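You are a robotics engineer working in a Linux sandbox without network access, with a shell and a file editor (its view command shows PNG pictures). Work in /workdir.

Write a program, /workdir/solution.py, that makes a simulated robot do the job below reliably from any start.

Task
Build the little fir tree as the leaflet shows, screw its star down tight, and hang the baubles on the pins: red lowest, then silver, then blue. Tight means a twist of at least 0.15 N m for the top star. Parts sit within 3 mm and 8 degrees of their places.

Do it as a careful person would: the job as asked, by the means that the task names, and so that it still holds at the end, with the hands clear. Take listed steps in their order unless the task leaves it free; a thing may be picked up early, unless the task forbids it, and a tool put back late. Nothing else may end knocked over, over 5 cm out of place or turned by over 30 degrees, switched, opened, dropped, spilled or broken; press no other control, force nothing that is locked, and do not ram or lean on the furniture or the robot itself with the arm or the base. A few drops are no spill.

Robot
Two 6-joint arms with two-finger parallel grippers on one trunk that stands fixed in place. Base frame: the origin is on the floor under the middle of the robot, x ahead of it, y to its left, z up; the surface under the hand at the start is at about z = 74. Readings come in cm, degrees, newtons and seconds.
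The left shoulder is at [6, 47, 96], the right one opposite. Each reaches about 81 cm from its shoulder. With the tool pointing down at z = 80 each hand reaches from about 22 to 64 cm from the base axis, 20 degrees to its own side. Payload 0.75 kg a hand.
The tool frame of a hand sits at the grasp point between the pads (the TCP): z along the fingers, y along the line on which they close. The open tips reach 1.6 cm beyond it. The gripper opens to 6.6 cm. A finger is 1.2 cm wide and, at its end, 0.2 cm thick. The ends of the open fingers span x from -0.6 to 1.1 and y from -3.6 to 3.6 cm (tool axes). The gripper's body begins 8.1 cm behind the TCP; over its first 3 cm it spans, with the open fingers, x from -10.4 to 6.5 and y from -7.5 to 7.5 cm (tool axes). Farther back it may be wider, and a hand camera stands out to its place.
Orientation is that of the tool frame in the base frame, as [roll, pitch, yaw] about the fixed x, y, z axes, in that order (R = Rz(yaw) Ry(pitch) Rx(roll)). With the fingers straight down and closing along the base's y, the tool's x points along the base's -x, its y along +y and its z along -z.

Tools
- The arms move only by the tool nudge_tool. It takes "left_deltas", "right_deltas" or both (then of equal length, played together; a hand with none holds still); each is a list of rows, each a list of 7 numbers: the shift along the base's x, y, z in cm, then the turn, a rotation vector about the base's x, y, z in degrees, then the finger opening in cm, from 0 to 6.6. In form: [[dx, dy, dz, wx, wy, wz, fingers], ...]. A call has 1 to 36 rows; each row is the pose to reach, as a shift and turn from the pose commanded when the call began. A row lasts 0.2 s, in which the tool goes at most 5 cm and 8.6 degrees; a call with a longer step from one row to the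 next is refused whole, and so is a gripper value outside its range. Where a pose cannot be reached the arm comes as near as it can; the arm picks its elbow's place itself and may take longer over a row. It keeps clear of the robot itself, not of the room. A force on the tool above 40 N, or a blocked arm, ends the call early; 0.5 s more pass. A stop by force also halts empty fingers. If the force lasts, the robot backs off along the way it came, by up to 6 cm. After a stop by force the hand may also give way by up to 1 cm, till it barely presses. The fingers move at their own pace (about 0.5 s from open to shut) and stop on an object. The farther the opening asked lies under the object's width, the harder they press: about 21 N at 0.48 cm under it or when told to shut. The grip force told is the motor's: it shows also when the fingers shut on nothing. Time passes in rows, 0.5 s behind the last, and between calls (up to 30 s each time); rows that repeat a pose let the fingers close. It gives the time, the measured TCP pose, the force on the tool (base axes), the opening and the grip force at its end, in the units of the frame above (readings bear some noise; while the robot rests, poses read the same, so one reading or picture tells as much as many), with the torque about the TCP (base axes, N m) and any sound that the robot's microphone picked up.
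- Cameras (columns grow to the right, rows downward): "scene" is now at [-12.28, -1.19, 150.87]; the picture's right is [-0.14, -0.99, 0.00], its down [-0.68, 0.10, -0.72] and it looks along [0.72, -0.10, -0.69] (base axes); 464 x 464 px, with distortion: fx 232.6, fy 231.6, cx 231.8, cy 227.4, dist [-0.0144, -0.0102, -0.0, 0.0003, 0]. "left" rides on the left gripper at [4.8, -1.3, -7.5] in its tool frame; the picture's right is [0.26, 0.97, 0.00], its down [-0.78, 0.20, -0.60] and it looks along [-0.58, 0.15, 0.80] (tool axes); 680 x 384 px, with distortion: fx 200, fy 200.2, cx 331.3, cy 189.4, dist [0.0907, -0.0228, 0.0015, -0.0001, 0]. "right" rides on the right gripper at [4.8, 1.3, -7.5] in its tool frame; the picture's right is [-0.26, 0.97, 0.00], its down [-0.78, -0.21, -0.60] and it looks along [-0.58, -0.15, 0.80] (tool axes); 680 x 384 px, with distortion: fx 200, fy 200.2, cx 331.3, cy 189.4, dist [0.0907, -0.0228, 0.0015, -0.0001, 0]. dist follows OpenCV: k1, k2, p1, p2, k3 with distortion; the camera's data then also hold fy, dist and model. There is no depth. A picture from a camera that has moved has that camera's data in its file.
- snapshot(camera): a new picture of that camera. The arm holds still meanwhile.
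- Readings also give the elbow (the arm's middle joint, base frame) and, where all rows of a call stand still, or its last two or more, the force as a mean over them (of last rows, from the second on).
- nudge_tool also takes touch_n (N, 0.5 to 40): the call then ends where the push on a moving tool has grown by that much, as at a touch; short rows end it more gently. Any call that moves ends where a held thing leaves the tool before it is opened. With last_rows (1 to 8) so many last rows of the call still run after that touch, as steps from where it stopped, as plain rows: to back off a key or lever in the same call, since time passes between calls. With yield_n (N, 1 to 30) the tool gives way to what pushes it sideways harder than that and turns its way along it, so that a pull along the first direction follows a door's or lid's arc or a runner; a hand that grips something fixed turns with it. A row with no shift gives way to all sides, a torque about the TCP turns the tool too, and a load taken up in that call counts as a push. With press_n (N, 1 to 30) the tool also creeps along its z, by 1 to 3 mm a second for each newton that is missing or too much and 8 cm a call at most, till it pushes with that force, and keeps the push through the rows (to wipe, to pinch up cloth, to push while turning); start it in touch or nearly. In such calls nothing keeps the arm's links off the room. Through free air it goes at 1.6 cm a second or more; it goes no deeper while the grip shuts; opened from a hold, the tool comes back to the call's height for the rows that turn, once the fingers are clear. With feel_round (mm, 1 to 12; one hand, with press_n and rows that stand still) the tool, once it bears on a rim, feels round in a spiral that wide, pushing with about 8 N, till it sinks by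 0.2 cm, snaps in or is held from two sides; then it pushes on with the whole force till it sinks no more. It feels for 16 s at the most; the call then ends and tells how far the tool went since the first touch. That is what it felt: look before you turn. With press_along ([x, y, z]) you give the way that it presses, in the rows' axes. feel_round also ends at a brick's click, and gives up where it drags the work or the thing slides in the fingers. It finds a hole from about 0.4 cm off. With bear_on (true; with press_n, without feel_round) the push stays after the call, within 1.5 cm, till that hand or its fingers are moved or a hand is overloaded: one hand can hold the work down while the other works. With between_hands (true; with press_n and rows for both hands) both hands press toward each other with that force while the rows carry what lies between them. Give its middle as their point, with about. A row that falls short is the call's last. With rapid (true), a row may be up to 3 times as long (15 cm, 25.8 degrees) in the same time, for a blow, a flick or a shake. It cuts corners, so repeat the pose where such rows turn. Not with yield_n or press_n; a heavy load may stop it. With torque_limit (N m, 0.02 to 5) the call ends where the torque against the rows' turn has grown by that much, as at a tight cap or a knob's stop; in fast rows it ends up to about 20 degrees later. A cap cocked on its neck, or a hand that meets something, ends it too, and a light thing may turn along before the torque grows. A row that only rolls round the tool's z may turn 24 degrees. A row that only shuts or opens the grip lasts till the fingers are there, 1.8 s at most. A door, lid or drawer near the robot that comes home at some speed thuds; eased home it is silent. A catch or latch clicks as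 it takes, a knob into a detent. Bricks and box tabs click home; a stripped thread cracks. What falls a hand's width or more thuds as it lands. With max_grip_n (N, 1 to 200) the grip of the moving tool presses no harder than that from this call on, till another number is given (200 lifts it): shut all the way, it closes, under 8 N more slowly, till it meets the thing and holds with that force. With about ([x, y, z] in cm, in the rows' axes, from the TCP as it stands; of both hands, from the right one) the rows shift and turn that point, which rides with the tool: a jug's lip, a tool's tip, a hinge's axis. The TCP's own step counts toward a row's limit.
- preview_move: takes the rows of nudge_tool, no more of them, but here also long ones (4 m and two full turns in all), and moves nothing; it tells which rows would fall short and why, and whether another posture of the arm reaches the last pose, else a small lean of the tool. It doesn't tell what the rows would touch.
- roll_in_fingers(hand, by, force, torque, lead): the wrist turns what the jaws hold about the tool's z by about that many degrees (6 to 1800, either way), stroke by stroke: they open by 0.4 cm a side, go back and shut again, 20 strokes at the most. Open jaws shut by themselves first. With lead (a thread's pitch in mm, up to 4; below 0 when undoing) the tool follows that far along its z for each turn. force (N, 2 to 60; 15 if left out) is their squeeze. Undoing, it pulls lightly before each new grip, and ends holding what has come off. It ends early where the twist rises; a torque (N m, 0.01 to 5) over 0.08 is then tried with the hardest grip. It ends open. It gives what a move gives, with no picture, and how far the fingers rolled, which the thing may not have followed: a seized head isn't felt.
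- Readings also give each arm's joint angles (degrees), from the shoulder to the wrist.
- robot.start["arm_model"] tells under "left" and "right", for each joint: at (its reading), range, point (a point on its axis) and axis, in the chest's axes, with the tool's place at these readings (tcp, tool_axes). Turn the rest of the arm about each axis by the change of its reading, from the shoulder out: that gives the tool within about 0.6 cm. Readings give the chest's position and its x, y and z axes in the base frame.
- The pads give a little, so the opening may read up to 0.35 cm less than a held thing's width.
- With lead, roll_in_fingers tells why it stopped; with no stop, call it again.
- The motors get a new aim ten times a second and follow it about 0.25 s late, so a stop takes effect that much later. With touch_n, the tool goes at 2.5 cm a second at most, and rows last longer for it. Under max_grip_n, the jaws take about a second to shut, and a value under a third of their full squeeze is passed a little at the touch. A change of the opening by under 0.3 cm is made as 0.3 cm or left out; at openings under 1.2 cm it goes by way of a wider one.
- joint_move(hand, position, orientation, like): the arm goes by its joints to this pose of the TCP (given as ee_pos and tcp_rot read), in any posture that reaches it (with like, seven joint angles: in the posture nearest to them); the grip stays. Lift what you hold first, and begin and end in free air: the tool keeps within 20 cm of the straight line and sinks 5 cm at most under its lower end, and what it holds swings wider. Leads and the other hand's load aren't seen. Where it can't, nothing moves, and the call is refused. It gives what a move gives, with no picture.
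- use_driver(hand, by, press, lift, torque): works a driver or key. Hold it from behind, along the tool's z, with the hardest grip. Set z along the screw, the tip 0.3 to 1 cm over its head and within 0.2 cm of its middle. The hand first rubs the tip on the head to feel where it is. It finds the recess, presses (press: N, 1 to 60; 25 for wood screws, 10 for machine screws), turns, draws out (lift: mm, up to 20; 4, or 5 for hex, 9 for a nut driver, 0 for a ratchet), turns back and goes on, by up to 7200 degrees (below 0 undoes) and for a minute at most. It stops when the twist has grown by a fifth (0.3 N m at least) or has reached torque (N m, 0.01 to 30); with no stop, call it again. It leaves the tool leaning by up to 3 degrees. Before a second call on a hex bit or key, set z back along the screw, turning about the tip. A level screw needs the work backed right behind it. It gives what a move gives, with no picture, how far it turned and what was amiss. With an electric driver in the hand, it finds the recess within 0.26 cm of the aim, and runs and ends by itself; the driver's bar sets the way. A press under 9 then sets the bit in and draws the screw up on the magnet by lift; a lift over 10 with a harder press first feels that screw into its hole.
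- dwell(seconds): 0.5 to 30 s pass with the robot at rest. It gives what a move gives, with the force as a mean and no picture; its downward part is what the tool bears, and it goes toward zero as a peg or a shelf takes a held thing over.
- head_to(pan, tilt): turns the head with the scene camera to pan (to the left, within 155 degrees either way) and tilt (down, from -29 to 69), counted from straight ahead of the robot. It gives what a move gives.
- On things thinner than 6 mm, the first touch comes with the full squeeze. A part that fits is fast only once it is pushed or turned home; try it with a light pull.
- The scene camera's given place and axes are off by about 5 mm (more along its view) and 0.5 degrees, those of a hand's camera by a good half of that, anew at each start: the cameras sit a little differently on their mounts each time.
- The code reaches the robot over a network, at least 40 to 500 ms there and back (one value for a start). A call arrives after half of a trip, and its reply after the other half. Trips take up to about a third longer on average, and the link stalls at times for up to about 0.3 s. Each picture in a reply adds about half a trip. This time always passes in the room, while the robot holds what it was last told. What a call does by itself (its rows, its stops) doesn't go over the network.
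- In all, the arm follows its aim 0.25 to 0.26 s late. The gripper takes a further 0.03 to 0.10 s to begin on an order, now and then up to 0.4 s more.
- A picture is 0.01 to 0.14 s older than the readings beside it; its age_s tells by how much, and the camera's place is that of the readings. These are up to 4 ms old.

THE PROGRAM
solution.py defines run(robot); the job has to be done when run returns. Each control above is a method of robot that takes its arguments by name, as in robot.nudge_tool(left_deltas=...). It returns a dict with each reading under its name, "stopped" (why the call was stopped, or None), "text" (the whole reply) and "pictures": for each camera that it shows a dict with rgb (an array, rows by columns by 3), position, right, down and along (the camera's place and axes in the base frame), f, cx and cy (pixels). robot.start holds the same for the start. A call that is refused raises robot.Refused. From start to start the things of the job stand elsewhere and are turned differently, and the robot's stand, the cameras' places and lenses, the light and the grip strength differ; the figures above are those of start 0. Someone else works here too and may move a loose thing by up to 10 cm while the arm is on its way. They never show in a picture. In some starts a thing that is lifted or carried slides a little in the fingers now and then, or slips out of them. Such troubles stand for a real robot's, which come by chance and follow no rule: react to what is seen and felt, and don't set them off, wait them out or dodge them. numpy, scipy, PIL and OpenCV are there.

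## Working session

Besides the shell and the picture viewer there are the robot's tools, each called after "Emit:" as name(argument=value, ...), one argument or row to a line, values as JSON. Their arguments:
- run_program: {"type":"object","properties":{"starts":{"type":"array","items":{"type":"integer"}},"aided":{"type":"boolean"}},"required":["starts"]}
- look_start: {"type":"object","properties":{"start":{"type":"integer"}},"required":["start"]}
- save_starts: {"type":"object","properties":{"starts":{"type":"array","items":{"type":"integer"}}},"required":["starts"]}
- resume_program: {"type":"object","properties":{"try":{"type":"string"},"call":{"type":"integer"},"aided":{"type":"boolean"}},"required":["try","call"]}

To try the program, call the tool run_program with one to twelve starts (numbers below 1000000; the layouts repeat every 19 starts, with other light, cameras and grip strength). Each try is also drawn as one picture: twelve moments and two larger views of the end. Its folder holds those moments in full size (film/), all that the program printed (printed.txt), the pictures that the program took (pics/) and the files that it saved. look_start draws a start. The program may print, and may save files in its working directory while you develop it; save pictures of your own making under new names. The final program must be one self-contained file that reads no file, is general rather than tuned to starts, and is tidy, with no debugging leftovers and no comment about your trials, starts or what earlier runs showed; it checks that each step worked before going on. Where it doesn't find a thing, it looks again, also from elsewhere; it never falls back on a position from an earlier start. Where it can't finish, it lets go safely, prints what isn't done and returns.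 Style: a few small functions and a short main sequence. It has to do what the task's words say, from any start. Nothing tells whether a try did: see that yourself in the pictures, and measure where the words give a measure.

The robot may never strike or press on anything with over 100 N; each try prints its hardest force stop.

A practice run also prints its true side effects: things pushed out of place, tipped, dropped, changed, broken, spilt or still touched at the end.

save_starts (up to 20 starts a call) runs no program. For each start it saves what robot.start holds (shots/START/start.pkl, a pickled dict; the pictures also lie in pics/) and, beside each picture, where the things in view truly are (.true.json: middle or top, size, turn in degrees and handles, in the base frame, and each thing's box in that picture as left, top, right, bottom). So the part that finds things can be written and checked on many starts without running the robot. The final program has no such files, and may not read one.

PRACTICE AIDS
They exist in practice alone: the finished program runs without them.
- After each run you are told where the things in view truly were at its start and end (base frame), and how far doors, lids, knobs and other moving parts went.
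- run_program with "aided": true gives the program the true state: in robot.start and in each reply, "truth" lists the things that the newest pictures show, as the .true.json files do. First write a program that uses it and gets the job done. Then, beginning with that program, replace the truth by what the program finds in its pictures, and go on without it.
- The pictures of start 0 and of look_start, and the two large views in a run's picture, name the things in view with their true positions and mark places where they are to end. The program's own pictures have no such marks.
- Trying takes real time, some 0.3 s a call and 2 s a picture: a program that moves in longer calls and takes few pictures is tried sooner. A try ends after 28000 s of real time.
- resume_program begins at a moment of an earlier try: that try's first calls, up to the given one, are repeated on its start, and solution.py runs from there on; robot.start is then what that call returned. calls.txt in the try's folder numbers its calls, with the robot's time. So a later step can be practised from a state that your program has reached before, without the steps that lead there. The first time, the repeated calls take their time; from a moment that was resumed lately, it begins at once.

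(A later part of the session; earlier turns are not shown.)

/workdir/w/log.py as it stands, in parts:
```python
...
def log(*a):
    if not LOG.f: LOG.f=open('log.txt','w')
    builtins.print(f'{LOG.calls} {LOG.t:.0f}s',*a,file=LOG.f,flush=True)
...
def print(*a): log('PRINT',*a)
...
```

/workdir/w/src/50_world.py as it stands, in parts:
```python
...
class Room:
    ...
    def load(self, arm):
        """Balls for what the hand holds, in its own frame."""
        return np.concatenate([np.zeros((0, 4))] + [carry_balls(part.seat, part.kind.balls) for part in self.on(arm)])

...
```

Emit:
run_program(
  starts=[38,39,41,42,44,48],
)

```text
start 38: the program ran to its end; ended at 1294 s after 613 calls; force stops 0; side effects: none; picture: runs/024_start38/film.png
truly, at the start (base frame, cm): tree stand middle [47.2, -7.4, 83.9], turned 31.0 degrees; trunk sleeve middle [62.6, -40.8, 75.5], turned 83.0 degrees; longest bough middle [44.3, 21.5, 76.2], turned -83.0 degrees; spacer bead middle [49.8, -23.8, 75.7], turned 79.0 degrees; long bough middle [57.0, 25.7, 76.0], turned 99.0 degrees; spacer bead middle [58.4, -28.5, 75.7], turned 58.0 degrees; medium bough middle [38.8, 20.9, 76.2], turned -83.0 degrees; spacer bead middle [47.6, -34.5, 75.7], turned -121.0 degrees; short bough middle [49.7, 22.2, 76.1], turned -83.0 degrees; spacer bead middle [53.0, -30.8, 75.7], turned -49.0 degrees; shortest bough middle [33.3, 20.3, 76.1], turned -83.0 degrees; red ring bauble middle [58.2, -48.4, 77.1], turned 153.0 degrees; red ring bauble middle [47.5, -29.3, 75.7], turned -11.0 degrees; silver ring bauble middle [29.8, -40.2, 77.1], turned -146.0 degrees; silver ring bauble middle [38.2, -23.4, 77.1], turned 7.0 degrees; blue ring bauble middle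 [36.4, -38.3, 76.3], turned 104.0 degrees
truly, at the end (base frame, cm): tree stand middle [31.2, 0.2, 83.9], turned 55.0 degrees; trunk sleeve middle [31.2, 0.2, 79.3], turned 18.0 degrees; longest bough middle [31.2, 0.2, 81.2], turned -35.0 degrees; spacer bead middle [31.2, 0.3, 82.5], turned -108.0 degrees; long bough middle [31.2, 0.2, 84.0], turned -125.0 degrees; spacer bead middle [31.2, 0.2, 90.9], turned -116.0 degrees; medium bough middle [31.2, 0.2, 86.8], turned -37.0 degrees; spacer bead middle [31.2, 0.3, 88.1], turned -34.0 degrees; short bough middle [31.2, 0.2, 89.5], turned -128.0 degrees; spacer bead middle [31.2, 0.2, 85.3], turned -36.0 degrees; shortest bough middle [31.2, 0.3, 92.3], turned -39.0 degrees; red ring bauble middle [58.2, -48.4, 77.1], turned 153.0 degrees; red ring bauble middle [47.5, -29.3, 75.7], turned -11.0 degrees; silver ring bauble middle [29.8, -40.2, 77.1], turned -146.0 degrees; silver ring bauble middle [38.2, -23.4, 77.1], turned 7.0 degrees; blue ring bauble middle [36.4, -38.3, 76.3], turned 104.0 degrees
gen)
  File "solution.py", line 1891, in holding_star
    arm = min(room.arms, key=lambda arm: length(arm.shoulder - place(star.pose)))
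  File "solution.py", line 1891, in <lambda>
    arm = min(room.arms, key=lambda arm: length(arm.shoulder - place(star.pose)))
                                                                     ^^^^^^^^^
AttributeError: 'NoneType' object has no attribute 'pose'

start 39: the program ran to its end; ended at 2092 s after 966 calls; force stops 0; side effects: none; picture: runs/024_start39/film.png
truly, at the start (base frame, cm): tree stand middle [43.0, 5.2, 83.9], turned -147.0 degrees; trunk sleeve middle [60.7, -26.6, 75.7], turned -78.0 degrees; longest bough middle [43.1, 34.6, 76.2], turned -92.0 degrees; spacer bead middle [52.1, -30.5, 75.7], turned -116.0 degrees; long bough middle [54.1, 34.2, 76.2], turned -92.0 degrees; spacer bead middle [31.4, -22.2, 75.7], turned -89.0 degrees; medium bough middle [37.6, 34.8, 76.2], turned -92.0 degrees; spacer bead middle [50.1, -38.6, 75.7], turned -147.0 degrees; short bough middle [48.6, 34.4, 76.1], turned -92.0 degrees; spacer bead middle [43.2, -39.3, 75.7], turned 41.0 degrees; shortest bough middle [32.1, 35.0, 76.1], turned -92.0 degrees; red ring bauble middle [52.5, -12.9, 75.0], turned 136.0 degrees; red ring bauble middle [30.1, -31.1, 77.1], turned -16.0 degrees; silver ring bauble middle [36.7, -18.1, 77.1], turned 93.0 degrees; silver ring bauble middle [36.0, -42.7, 77.1], turned 73.0 degrees; blue ring bauble middle [36.3, -36.9, 76.5], turned 152.0 degrees
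truly, at the end (base frame, cm): tree stand middle [34.8, 6.3, 83.9], turned 29.0 degrees; trunk sleeve middle [34.9, 6.3, 79.3], turned 136.0 degrees; longest bough middle [34.8, 6.3, 81.2], turned -61.0 degrees; spacer bead middle [34.9, 6.3, 85.3], turned -30.0 degrees; long bough middle [34.8, 6.3, 84.0], turned 29.0 degrees; spacer bead middle [34.9, 6.3, 82.5], turned 99.0 degrees; medium bough middle [34.9, 6.3, 86.8], turned 118.0 degrees; spacer bead middle [34.8, 6.2, 90.9], turned -47.0 degrees; short bough middle [34.8, 6.2, 89.5], turned -153.0 degrees; spacer bead middle [34.8, 6.3, 88.1], turned -96.0 degrees; shortest bough middle [34.8, 6.3, 92.3], turned -64.0 degrees; red ring bauble middle [40.0, -3.0, 79.2], turned -61.0 degrees; red ring bauble middle [29.7, 15.5, 79.2], turned 119.0 degrees; silver ring bauble middle [42.7, 10.7, 82.0], turned -151.0 degrees; silver ring bauble middle [27.0, 1.8, 82.0], turned -151.0 degrees; blue ring bauble middle [31.3, 12.8, 84.8], turned -62.0 degrees

start 41: the program ran to its end; ended at 2063 s after 943 calls; force stops 0; side effects: none; picture: runs/024_start41/film.png
truly, at the start (base frame, cm): tree stand middle [43.0, 9.9, 83.9], turned 0.0 degrees; trunk sleeve middle [40.1, -5.1, 75.5], turned -5.0 degrees; longest bough middle [42.7, 35.2, 76.2], turned -99.0 degrees; spacer bead middle [47.4, -28.6, 75.7], turned -70.0 degrees; long bough middle [53.5, 33.4, 76.2], turned -99.0 degrees; spacer bead middle [44.9, -13.6, 75.7], turned 85.0 degrees; medium bough middle [38.8, 43.2, 76.0], turned 86.0 degrees; spacer bead middle [29.8, -27.3, 75.7], turned 150.0 degrees; short bough middle [48.1, 34.3, 76.1], turned -99.0 degrees; spacer bead middle [31.6, -34.9, 75.3], turned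 7.0 degrees; shortest bough middle [31.8, 36.9, 76.1], turned -99.0 degrees; red ring bauble middle [29.8, -18.4, 77.1], turned 149.0 degrees; red ring bauble middle [51.6, -33.8, 77.1], turned 177.0 degrees; silver ring bauble middle [37.9, -34.0, 77.1], turned -49.0 degrees; silver ring bauble middle [46.3, -33.1, 77.1], turned -8.0 degrees; blue ring bauble middle [59.5, -21.2, 77.1], turned -180.0 degrees
truly, at the end (base frame, cm): tree stand middle [36.4, 7.3, 83.9], turned -61.0 degrees; trunk sleeve middle [36.3, 7.2, 79.3], turned 173.0 degrees; longest bough middle [36.3, 7.2, 81.2], turned 120.0 degrees; long bough middle [36.3, 7.2, 84.0], turned -151.0 degrees; spacer bead middle [36.3, 7.2, 82.5], turned -157.0 degrees; medium bough middle [36.3, 7.2, 86.8], turned 119.0 degrees; spacer bead middle [36.3, 7.2, 85.3], turned -154.0 degrees; short bough middle [36.3, 7.2, 89.5], turned -152.0 degrees; shortest bough middle [36.4, 7.3, 92.3], turned 117.0 degrees; red ring bauble middle [31.1, 16.4, 79.2], turned 120.0 degrees; silver ring bauble middle [44.2, 11.6, 82.0], turned 29.0 degrees; silver ring bauble middle [28.5, 2.8, 82.0], turned 29.0 degrees; blue ring bauble middle [40.0, 0.7, 84.9], turned -62.0 degrees; blue ring bauble middle [32.8, 13.7, 84.8], turned -61.0 degrees; top star middle [36.4, 7.3, 95.3], turned 70.0 degrees; parts board middle [42.7, 35.2, 74.8], turned -99.0 degrees

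start 42: the program ran to its end; ended at 2199 s after 942 calls; force stops 0; side effects: none; picture: runs/024_start42/film.png
truly, at the start (base frame, cm): tree stand middle [44.6, 9.4, 83.9], turned 158.0 degrees; trunk sleeve middle [55.6, -16.8, 76.1], turned -11.0 degrees; longest bough middle [46.4, 33.7, 76.2], turned -93.0 degrees; spacer bead middle [43.6, -11.5, 75.3], turned 118.0 degrees; long bough middle [60.9, 31.3, 75.4], turned -92.0 degrees; spacer bead middle [57.6, -30.7, 75.7], turned 48.0 degrees; medium bough middle [41.0, 41.1, 76.0], turned 85.0 degrees; spacer bead middle [66.1, -28.5, 75.2], turned -89.0 degrees; short bough middle [51.9, 33.4, 76.1], turned -93.0 degrees; spacer bead middle [59.3, -38.3, 75.7], turned -88.0 degrees; shortest bough middle [35.4, 34.2, 76.1], turned -93.0 degrees; red ring bauble middle [29.6, -35.8, 74.9], turned 82.0 degrees; red ring bauble middle [52.3, -20.3, 75.7], turned 176.0 degrees; silver ring bauble middle [39.5, -24.4, 77.5], turned -76.0 degrees; silver ring bauble middle [63.3, -34.3, 77.1], turned 7.0 degrees; blue ring bauble middle [39.8, -36.2, 77.1], turned 19.0 degrees
truly, at the end (base frame, cm): tree stand middle [36.8, 6.3, 83.9], turned 138.0 degrees; trunk sleeve middle [36.8, 6.3, 79.3], turned 101.0 degrees; longest bough middle [36.8, 6.4, 81.2], turned -42.0 degrees; long bough middle [36.8, 6.4, 84.0], turned 48.0 degrees; spacer bead middle [36.8, 6.3, 85.3], turned -30.0 degrees; medium bough middle [36.8, 6.3, 86.8], turned -42.0 degrees; spacer bead middle [36.8, 6.3, 88.1], turned 40.0 degrees; short bough middle [36.8, 6.3, 89.5], turned -134.0 degrees; shortest bough middle [36.8, 6.3, 92.3], turned 135.0 degrees; red ring bauble middle [28.9, 13.5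, 79.2], turned -42.0 degrees; silver ring bauble middle [42.9, 13.0, 82.0], turned -133.0 degrees; silver ring bauble middle [30.7, -0.3, 82.0], turned 47.0 degrees; blue ring bauble middle [42.3, 1.4, 84.9], turned -42.0 degrees; blue ring bauble middle [31.3, 11.3, 84.9], turned -42.0 degrees; top star middle [36.8, 6.3, 95.3], turned -124.0 degrees; parts board middle [46.4, 33.7, 74.8], turned -93.0 degrees

start 44: the program ran to its end; ended at 904 s after 359 calls; force stops 0; side effects: none; picture: runs/024_start44/film.png
truly, at the start (base frame, cm): tree stand middle [49.3, 3.6, 83.9], turned 36.0 degrees; trunk sleeve middle [48.5, -42.4, 76.1], turned -132.0 degrees; longest bough middle [44.0, 34.3, 76.2], turned -89.0 degrees; spacer bead middle [39.6, -48.2, 74.9], turned 121.0 degrees; long bough middle [59.8, 39.7, 75.1], turned -88.0 degrees; spacer bead middle [37.1, -19.1, 75.7], turned -26.0 degrees; medium bough middle [38.5, 34.2, 76.2], turned -89.0 degrees; spacer bead middle [27.5, -15.3, 74.9], turned -130.0 degrees; short bough middle [49.5, 34.3, 76.1], turned -89.0 degrees; spacer bead middle [58.7, -24.9, 75.7], turned 162.0 degrees; shortest bough middle [33.0, 34.1, 76.1], turned -89.0 degrees; red ring bauble middle [36.2, -30.2, 76.1], turned -95.0 degrees; red ring bauble middle [44.2, -29.5, 77.1], turned -90.0 degrees; silver ring bauble middle [26.3, -23.6, 74.9], turned 6.0 degrees; silver ring bauble middle [48.9, -35.6, 77.1], turned -47.0 degrees; blue ring bauble middle [30.4, -30.6, 77.1], turned -135.0 degrees
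truly, at the end (base frame, cm): tree stand middle [35.8, 5.0, 83.9], turned 61.0 degrees; trunk sleeve middle [35.8, 5.0, 79.3], turned 81.0 degrees; longest bough middle [35.8, 5.1, 81.2], turned -29.0 degrees; spacer bead middle [39.6, -48.2, 74.9], turned 121.0 degrees; long bough middle [67.4, 38.6, 74.6], turned -84.0 degrees; spacer bead middle [37.1, -19.1, 75.7], turned -26.0 degrees; medium bough middle [54.8, 7.4, 75.1], turned -37.0 degrees; spacer bead middle [35.8, 5.0, 82.5], turned 92.0 degrees; short bough middle [52.1, 13.2, 74.5], turned 170.0 degrees; spacer bead middle [58.7, -24.9, 75.7], turned 162.0 degrees; shortest bough middle [33.0, 34.1, 76.1], turned -89.0 degrees; red ring bauble middle [36.2, -30.2, 76.1], turned -95.0 degrees; red ring bauble middle [44.2, -29.5, 77.1], turned -90.0 degrees; silver ring bauble middle [26.3, -23.6, 74.9], turned 6.0 degrees; silver ring bauble middle [48.9, -35.6, 77.1], turned -47.0 degrees; blue ring bauble middle [30.4, -30.6, 77.1], turned -135.0 degrees

start 48: the program ran to its end; ended at 981 s after 456 calls; force stops 0; side effects: none; picture: runs/024_start48/film.png
truly, at the start (base frame, cm): tree stand middle [43.8, 7.6, 83.9], turned 175.0 degrees; trunk sleeve middle [56.9, -39.9, 75.8], turned -158.0 degrees; longest bough middle [44.5, 39.5, 76.2], turned -89.0 degrees; spacer bead middle [25.1, -14.9, 74.9], turned 94.0 degrees; long bough middle [60.4, 42.6, 75.2], turned 105.0 degrees; spacer bead middle [40.4, -37.9, 75.7], turned 64.0 degrees; medium bough middle [39.0, 39.4, 76.2], turned -89.0 degrees; spacer bead middle [50.3, -27.4, 75.7], turned -73.0 degrees; short bough middle [50.0, 39.7, 76.1], turned -89.0 degrees; spacer bead middle [44.4, -11.8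, 75.2], turned 150.0 degrees; shortest bough middle [33.5, 39.3, 76.1], turned -89.0 degrees; red ring bauble middle [54.3, -22.3, 77.1], turned 172.0 degrees; red ring bauble middle [45.3, -26.8, 77.1], turned -10.0 degrees; silver ring bauble middle [30.6, -25.1, 77.1], turned 140.0 degrees; silver ring bauble middle [58.8, -28.0, 77.1], turned -44.0 degrees; blue ring bauble middle [49.9, -36.0, 77.1], turned 127.0 degrees
truly, at the end (base frame, cm): tree stand middle [36.8, 4.5, 83.9], turned 158.0 degrees; longest bough middle [36.8, 4.5, 81.2], turned 159.0 degrees; long bough middle [36.8, 4.5, 84.0], turned 68.0 degrees; spacer bead middle [38.0, 14.5, 75.3], turned 133.0 degrees; medium bough middle [36.8, 4.5, 86.8], turned 158.0 degrees; short bough middle [36.8, 4.5, 89.4], turned -112.0 degrees; shortest bough middle [33.5, 39.3, 76.1], turned -89.0 degrees; red ring bauble middle [54.3, -22.3, 77.1], turned 172.0 degrees; red ring bauble middle [45.3, -26.8, 77.1], turned -10.0 degrees; silver ring bauble middle [30.6, -25.1, 77.1], turned 140.0 degrees; silver ring bauble middle [58.8, -28.0, 77.1], turned -44.0 degrees; blue ring bauble middle [49.9, -36.0, 77.1], turned 127.0 degrees; blue ring bauble middle [31.1, -20.4, 77.1], turned 90.0 degrees; top star middle [37.0, -24.1, 76.0], turned -36.0 degrees; parts board middle [44.5, 39.5, 74.8], turned -89.0 degrees; parts board middle [44.5, -26.0, 74.8], turned -90.0 degrees
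```

```bash
cd /workdir; cat > w/sum.sh <<'E'
#!/bin/bash
# summary of runs: troubles only
for d in /workdir/runs/$1*; do echo "== $(basename $d) $(grep MARK $d/log.txt | tail -1)"; grep -E "PRINT|!!|WIGGLES|Error|False" $d/log.txt | cut -c1-${2:-130} | head -${3:-16}; done
E
chmod +x w/sum.sh; w/sum.sh 024
```

```text
== 024_start38 575 1195s MARK 13 crown star cpu 123
229 477s PRINT there was no room to pick the long bough up
580 1210s tree False [0.15 0.15] [31.16  0.1  73.86] -25.6 [0. 0. 0. 0.]
589 1232s tree False [0.21 0.21] [29.3 -1.1 74. ] -83.6 [0. 0. 0. 0.]
589 1232s tree False [0.2 0.2] [29.3 -1.1 74. ] -88.6 [0. 0. 0. 0.]
589 1232s PRINT the stand is not to be seen
593 1246s tree False [0.09 0.2 ] [28.4  0.4 74. ] -25.6 [0. 0. 0. 0.]
601 1263s tree False [0.21 0.21] [27.2 -1.4 74. ] 28.4 [0. 0. 0. 0.]
601 1263s tree False [0.22 0.22] [27.2 -1.4 74. ] 29.4 [0. 0. 0. 0.]
601 1263s PRINT the stand is not to be seen
605 1276s tree False [0.12 0.18] [28.4  0.4 74. ] -25.6 [0. 0. 0. 0.]
613 1294s PRINT the star is not on the stud
AttributeError: 'NoneType' object has no attribute 'pose'
== 024_start39 965 2087s MARK 25 decorate blue bauble cpu 197
139 288s refit short bough False 0.00 [48.69 34.42 76.04] [0. 0. 0. 0. 0. 0.]
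572 1156s tree False [0.14 0.2 ] [33.3   2.6  74.17] -11.3 [0. 0. 0. 0.]
640 1331s tree False [0.21 0.21] [35.92  5.34 74.13] 97.6 [0. 0. 0. 0.]
744 1576s tree False [0.2 0.2] [35.55  5.34 74.19] -59.0 [0. 0. 0. 0.]
811 1728s PRINT the right hand missed the blue bauble
815 1735s refit blue bauble False 0.00 [ 37.32 -37.02  76.12] [0. 0. 0. 0. 0. 0.]
823 1749s PRINT the blue bauble is not where it was
869 1844s tree False [0.19 0.19] [35.25  5.99 74.14] -157.8 [0. 0. 0. 0.]
877 1867s tree False [0.22 0.22] [35.4  6.  74. ] -171.8 [0. 0. 0. 0.]
877 1867s tree False [0.23 0.23] [35.4  6.  74. ] -169.8 [0. 0. 0. 0.]
877 1867s PRINT the stand is not to be seen
966 2092s PRINT The tree is built and decorated.
== 024_start41 942 2059s MARK 25 decorate blue bauble cpu 183
161 359s   WIGGLES 3 True 17.14862441112551 [-0.05  0.18  0.11]
262 572s   WIGGLES 1 True 16.96434363671684 [0.01 0.14 0.13]
425 895s   !! nudge_tool stopped in row 5 (right hand): the held thing left the tool; the commanded pose is now the measured one [
425 895s PRINT the right arm stopped in row 5 (right hand): the held thing left the tool; the commanded pose is now the measured o
606 1249s tree False [0.22 0.23] [35.9  6.3 74. ] -80.2 [0. 0. 0. 0.]
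606 1249s tree False [0.22 0.22] [35.9  6.3 74. ] -76.2 [0. 0. 0. 0.]
606 1249s PRINT the stand is not to be seen
610 1256s tree False [0.11 0.17] [35.6  7.2 74. ] -30.2 [0. 0. 0. 0.]
682 1434s tree False [0.21 0.21] [35.51  6.46 73.99] -59.6 [0. 0. 0. 0.]
713 1526s refit silver bauble False 0.27 [ 45.63 -33.32  76.06] [0. 0. 0. 0. 0. 0.]
943 2063s PRINT The tree is built and decorated.
== 024_start42 941 2191s MARK 25 decorate blue bauble cpu 208
105 251s refit red bauble False 0.00 [ 50.86 -20.6   76.1 ] [0. 0. 0. 0. 0. 0.]
353 766s refit silver bauble False 0.00 [ 62.69 -34.1   76.1 ] [0. 0. 0. 0. 0. 0.]
644 1406s tree False [0.2  0.16] [36.84  5.27 73.95] 75.3 [0. 0. 0. 0.]
707 1580s bough False 0.16 [0. 0. 0. 0. 0. 0.]
848 1939s tree False [0.17 0.18] [36.22  5.92 73.92] 20.2 [0. 0. 0. 0.]
942 2198s PRINT The tree is built and decorated.
== 024_start44 358 894s MARK 6 FAILED stack long bough cpu 155
203 461s refit long bough False 0.08 [60.71 38.92 75.08] [0. 0. 0. 0. 0. 0.]
211 476s PRINT the long bough is not where it was
236 536s PRINT there was no room to pick the long bough up
261 595s PRINT there was no room to pick the long bough up
286 656s PRINT there was no room to pick the long bough up
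304 711s PRINT there was no room to pick the long bough up
322 773s PRINT there was no room to pick the long bough up
340 833s PRINT there was no room to pick the long bough up
358 894s PRINT there was no room to pick the long bough up
359 904s PRINT Not done: put the long bough on the post, put the bead on the post, put the medium bough on the post, put the bead 
== 024_start48 455 975s MARK 11 FAILED stack bead cpu 107
252 540s   WIGGLES 1 True 16.900080742924835 [-0.19  0.04  0.55]
315 683s   WIGGLES 3 True 16.913995915943893 [ 0.36 -0.16  0.5 ]
317 689s   WIGGLES 1 True 15.063995915943897 [ 0.3  -0.27  0.2 ]
330 711s PRINT the bead stuck on the post
335 717s tree False [0.17 0.17] [35.98  4.94 73.91] -31.1 [0. 0. 0. 0.]
351 765s   WIGGLES 3 True 16.905082254873683 [ 0.17 -0.03  0.56]
409 872s   WIGGLES 1 True 18.493635720485123 [-0.86  0.49  0.32]
413 883s   WIGGLES 2 True 16.564813247749008 [-0.71  0.46  0.23]
415 885s   !! nudge_tool None ['heard: thud']
426 903s PRINT the right hand missed the bead
439 931s tree False [0.18 0.21] [35.9  7.4 74. ] -30.6 [0. 0. 0. 0.]
439 931s tree False [0.18 0.21] [35.9  7.4 74. ] -31.6 [0. 0. 0. 0.]
439 931s PRINT the stand is not to be seen
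455 975s PRINT the bead is not on the post
455 975s PRINT no room to look
455 975s PRINT no room to look
```

View /workdir/runs/024_start41/film.png

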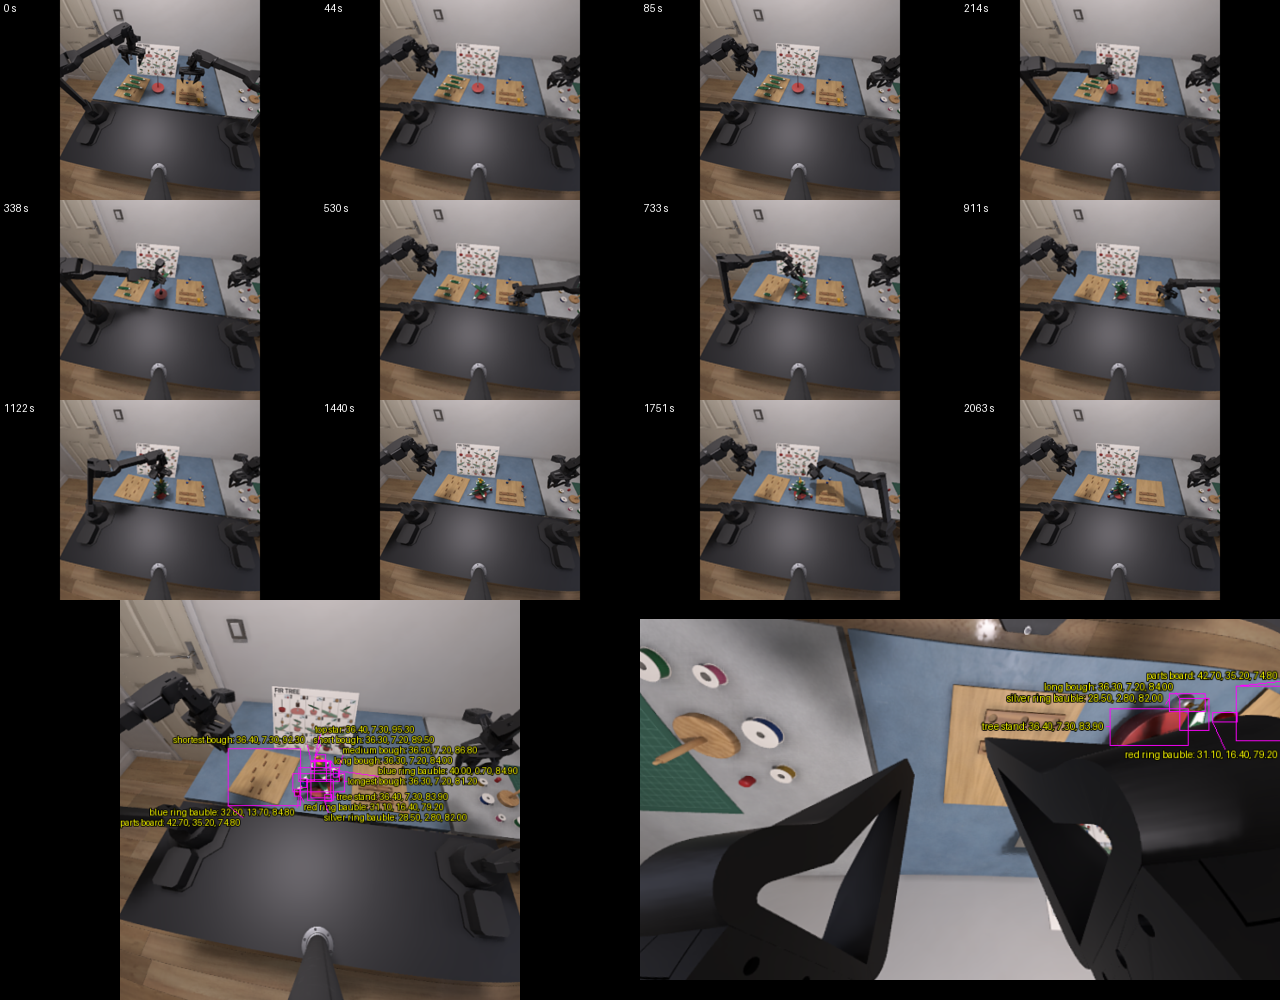

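```bash
cd /workdir; grep -A28 "MARK 12" runs/024_start38/log.txt | cut -c1-150; echo; for s in 39 41 42; do grep -E "screwed|turned by|star height" runs/024_start$s/log.txt | cut -c1-120; grep -B1 -A4 screwed runs/024_start$s/log.txt | grep " tree " | cut -c1-120; done
```

```text
435 901s MARK 12 stack shortest bough cpu 108
440 913s refit star True 0.68 [ 29.56 -31.65  75.34] [ -0.01   0.11   0.44   3.21 -15.79   2.33]
445 932s closed star right 2.26 [ 0.24 -0.04  0.04]
447 933s held star 1 0.42 [-0.12 -0.    0.22 -2.3   0.88  2.61]
447 933s handover
454 954s held star 3 0.55 [-0.07  0.02  0.03  1.3  -2.98 -2.96]
454 954s cross [-0.08 -0.15  0.02] 0.63
458 964s closed star left 0.74 [-0.11  0.05 -0.29]
461 967s held star 1 0.10 [-0.07  0.   -0.02  0.04 -2.96  0.06]
467 983s held star 2 0.15 [-0.11  0.01 -0.18 -0.42  2.19  0.05]
467 983s tree True [0.35 0.35] [30.91 -0.18 73.98] -31.2 [-0.05 -0.04 -0.02 -0.21]
467 983s way cost 0.00
470 996s held star 1 0.00 [ 0.01  0.01 -0.09 -0.31  1.42  0.01]
476 1004s held star 3 0.50 [ 0.07 -0.    0.02  0.04 -1.5  -0.1 ]
476 1004s cross [-0.06 -0.24  0.45] 0.68
477 1011s tree True [0.27 0.27] [30.92 -0.29 74.41] -31.3 [ 0.   -0.12  0.43 -0.15]
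481 1027s let go star left lag [ 0. -0. -0.] f [ 1.8 -1.6 -0.3] 
489 1044s tree True [0.26 0.26] [31.07 -0.04 74.01] -31.6 [ 0.16  0.25 -0.39 -0.24]
489 1044s star height 0.20 0.74 [-0.03 -0.   21.75]
493 1056s closed star right 0.74 [ 0.09 -0.09 -0.14]
511 1085s closed star right 0.71 [-0.03 -0.05  0.06]
527 1112s closed star right 0.71 [ 0.01 -0.07  0.16]
543 1139s closed star right 0.71 [ 0.01 -0.02  0.17]
559 1166s closed star right 0.71 [-0.   -0.01  0.39]
564 1172s screwed 71 tq [-0.01 -0.1   0.29] [-0.11  0.06  1.4   1.24 -0.81  2.62]
565 1173s let go star right lag [-0.03 -0.02  0.01] f [-0.6 -2.  -4.9] 
569 1179s pot [28.4  0.4 74. ]
575 1195s tree True [0.25 0.26] [31.15  0.1  73.83] -21.6 [ 0.95  0.6  -0.17 -0.03]
575 1195s tree True [0.25 0.25] [31.16  0.1  73.86] -25.6 [ 0.01 -0.    0.04 -0.01]

465 960s star height 0.30 0.74 [-0.05 -0.01 21.85]
555 1110s screwed 86 tq [0.15 0.07 0.35] [ 0.01  0.19  0.95 -0.85 -0.51  2.89]
567 1135s star height 0.08 0.26 [-0.02  0.02 21.63]
580 1175s star height -0.08 0.70 [ 0.02 -0.04 21.47]
599 1232s turned by 257 asked 233
648 1349s star height 0.05 0.70 [ 0.1  -0.07 21.6 ]
666 1402s turned by 166 asked 162
752 1595s star height 0.52 0.27 [ 0.02 -0.01 22.07]
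768 1636s turned by 101 asked 95
881 1882s star height 0.00 0.64 [-0.04 -0.07 21.55]
897 1922s turned by 92 asked 85
567 1135s tree True [0.22 0.23] [33.52  2.83 74.04] -80.3 [-1.48 -1.67  0.04  0.02]
567 1135s tree True [0.26 0.26] [33.3   2.6  74.17] -11.3 [-0.22 -0.23  0.12  0.01]
490 1043s star height 0.34 0.75 [-0.03 -0.01 21.89]
595 1225s screwed 101 tq [0.07 0.12 0.29] [ 0.27  0.31  1.29 -1.19 -0.87  2.71]
618 1278s star height -0.01 0.72 [-0.04  0.02 21.54]
627 1305s screwed 3 tq [-0.05  0.26  0.48] [-0.09 -0.05  0.95 -1.29 -0.52  3.66]
638 1327s star height -0.00 0.61 [ 0.   -0.   21.55]
690 1455s star height 0.03 0.68 [-0.03  0.08 21.58]
708 1508s turned by 229 asked 229
856 1844s star height 0.02 0.71 [-0.02 -0.01 21.57]
873 1884s turned by 137 asked 137
606 1249s tree False [0.22 0.23] [35.9  6.3 74. ] -80.2 [0. 0. 0. 0.]
606 1249s tree False [0.22 0.22] [35.9  6.3 74. ] -76.2 [0. 0. 0. 0.]
638 1327s tree True [0.26 0.26] [35.72  6.59 74.  ] -64.1 [-0.08 -0.01  0.    0.06]
638 1327s tree True [0.26 0.26] [35.72  6.58 74.01] -64.1 [ 0.   -0.01  0.    0.04]
455 984s star height 0.21 0.72 [-0.07 -0.02 21.76]
531 1119s screwed 71 tq [0.12 0.11 0.35] [ 0.31  0.32  1.03 -0.77 -0.69  2.93]
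543 1146s star height 0.00 0.66 [-0.   -0.01 21.55]
585 1250s star height -0.00 0.72 [-0.05  0.   21.55]
603 1302s turned by 243 asked 250
652 1428s star height 0.01 0.57 [-0.04  0.01 21.56]
673 1490s star height -0.04 0.74 [-0.01  0.01 21.51]
691 1538s turned by 332 asked 316
747 1688s star height -0.18 0.60 [ 0.01  0.06 21.37]
764 1728s turned by 103 asked 98
856 1961s star height 0.02 0.59 [-0.05  0.19 21.57]
872 2002s turned by 65 asked 85
543 1146s tree True [0.35 0.35] [36.52  4.73 73.96] -43.9 [ 0.12 -0.07 -0.04  0.12]
543 1146s tree True [0.35 0.35] [36.53  4.75 73.95] -43.0 [ 0.02  0.02 -0.01  0.07]
```

```bash
cd /workdir; awk '$1>=296 && $1<=440' runs/024_start48/log.txt | cut -c1-140
```

```text
297 642s refit bead True 0.70 [ 50.51 -27.25  75.76] [-0.    0.02  0.08  0.86  1.12 -0.01]
297 642s refit red bauble True 0.52 [ 45.51 -26.64  76.15] [ 0.    0.03 -0.03  0.07  0.72  2.9 ]
297 642s plan bead right cost 0.67 pitch 71
301 654s closed bead right 2.35 [0.12 0.03 0.15]
303 656s held bead 1 0.44 [ 0.19 -0.01 -0.25 -0.27  1.27  0.11]
303 656s way cost 0.03
307 662s held bead 2 0.55 [ 0.05 -0.01  0.04 -0.37  0.01  0.14]
307 662s tree True [0.44 0.44] [35.98  4.94 73.91] -31.1 [-0.05  0.11 -0.09  0.1 ]
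307 662s way cost 0.03
309 665s held bead 1 0.55 [-0.03 -0.01  0.07 -0.16  0.36  0.06]
315 683s   WIGGLES 3 True 16.913995915943893 [ 0.36 -0.16  0.5 ]
317 689s   WIGGLES 1 True 15.063995915943897 [ 0.3  -0.27  0.2 ]
319 692s let go bead right lag [ 0.    0.02 -0.09] f [ 1.6  2.8 -0.6] 
325 700s height 1.45 0.31 [ -0.04   0.05   1.45   0.01  -0.4  102.56]
329 708s closed bead right 2.38 [-0.03  0.07 -0.07]
330 711s PRINT the bead stuck on the post
331 712s way cost 0.03
335 717s held bead 2 0.71 [-0.03 -0.02 -0.21 -0.52  3.79  0.25]
335 717s tree False [0.17 0.17] [35.98  4.94 73.91] -31.1 [0. 0. 0. 0.]
337 722s pot [35.2  5.6 74. ]
343 736s held bead 3 0.55 [ 0.11 -0.01 -0.02 -0.29  0.74  0.14]
343 736s tree True [0.39 0.39] [36.49  4.81 73.9 ] -24.6 [-0.21  0.11 -0.1   0.54]
343 736s tree True [0.39 0.39] [36.49  4.81 73.91] -24.5 [ 0.   -0.01  0.   -0.34]
343 736s way cost 0.07
345 747s held bead 1 0.58 [-0.03 -0.01 -0.01 -0.23 -0.07  0.11]
351 765s   WIGGLES 3 True 16.905082254873683 [ 0.17 -0.03  0.56]
354 769s let go bead right lag [-0.01 -0.   -0.03] f [ 2.1  4.  -1.6] 
360 778s height 0.11 0.53 [  0.14  -0.11   0.11   0.56  -0.35 104.3 ]
360 778s MARK 9 stack bead cpu 91
365 789s refit short bough True 0.70 [50.12 39.81 76.13] [-0.03  0.04 -0.01  0.39  0.32 -0.14]
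365 789s plan short bough left cost 0.46 pitch 39
369 797s closed short bough left 2.89 [ 0.07 -0.03 -0.11]
371 798s held short bough 1 0.67 [ 0.17  0.03 -0.13  0.1   0.21  0.27]
371 798s way cost 0.15
375 807s held short bough 2 0.77 [ 0.01  0.01  0.03  0.05  0.18 -0.03]
375 807s tree True [0.39 0.39] [36.86  4.7  73.98] -24.4 [ 0.37 -0.11  0.07  0.08]
375 807s way cost 0.15
377 813s held short bough 1 0.65 [-0.01  0.    0.01  0.02  0.17 -0.05]
382 820s let go short bough left lag [-0.    0.01 -0.02] f [ 0.5 -0.6 -0.6] 
388 829s height -0.02 0.47 [  0.01   0.01  -0.02  -0.13  -0.3  179.7 ]
388 829s MARK 10 stack short bough cpu 94
393 841s refit bead True 0.75 [ 40.59 -37.74  75.74] [ 0.01 -0.01  0.07 -1.07 -0.42  0.  ]
393 841s plan bead right cost 0.67 pitch 68
398 854s closed bead right 2.38 [ 0.08  0.06 -0.01]
400 856s held bead 1 0.28 [ 0.37 -0.07 -0.85 -0.01 45.98 -3.04]
400 856s way cost 0.53
404 862s held bead 2 0.28 [-0.16  0.    0.03  0.01 -5.07 -0.  ]
404 862s tree True [0.31 0.31] [36.83  4.81 73.89] -24.6 [-0.03  0.1  -0.09 -0.19]
404 862s way cost 0.44
406 865s held bead 1 0.22 [ 0.03 -0.   -0.02 -0.05  2.44  0.02]
409 872s   WIGGLES 1 True 18.493635720485123 [-0.86  0.49  0.32]
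413 883s   WIGGLES 2 True 16.564813247749008 [-0.71  0.46  0.23]
414 884s let go bead right lag [-0.26  0.13  0.02] f [ 0.5  3.  -1. ] 
415 885s   !! nudge_tool None ['heard: thud']
420 892s height 1.19 0.26 [  0.02  -0.02   1.19   0.28   0.45 -99.94]
426 903s PRINT the right hand missed the bead
430 908s height None 0.23 [  0.02   0.03   1.32   0.04   0.6  -99.94]
432 912s pot [35.6  5.6 74. ]
439 931s tree False [0.18 0.21] [35.9  7.4 74. ] -30.6 [0. 0. 0. 0.]
439 931s tree False [0.18 0.21] [35.9  7.4 74. ] -31.6 [0. 0. 0. 0.]
439 931s PRINT the stand is not to be seen
```

```bash
cd /workdir; cat w/tiles.py; python - <<'E'
import numpy as np
t=np.load('/workdir/runs/024_start48/tiles.npz',allow_pickle=True)['t']; print(len(t))
E
python w/tiles.py 024_start48:-35
```

```text
"tiles.py rundir [first [last]] -> w/a.png"
import sys,numpy as np,cv2,glob
T=[]
for a in sys.argv[1:]:
    d,*r=a.split(':'); t=list(np.load(glob.glob(f'/workdir/runs/{d}*/tiles.npz')[0] if '_' not in d else f'/workdir/runs/{d}/tiles.npz',allow_pickle=True)['t'])
    T+=t[int(r[0]) if r and r[0] else 0:int(r[1]) if len(r)>1 and r[1] else None]
T=[cv2.imdecode(np.asarray(t,np.uint8),1) for t in T]; c=min(7,len(T)); W=np.zeros((200*((len(T)+c-1)//c),200*c,3),np.uint8)
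for k,t in enumerate(T): W[200*(k//c):200*(k//c)+200,200*(k%c):200*(k%c)+200]=t
cv2.imwrite('/workdir/w/a.png',W[...,::-1]); print(len(T))
78
35
```

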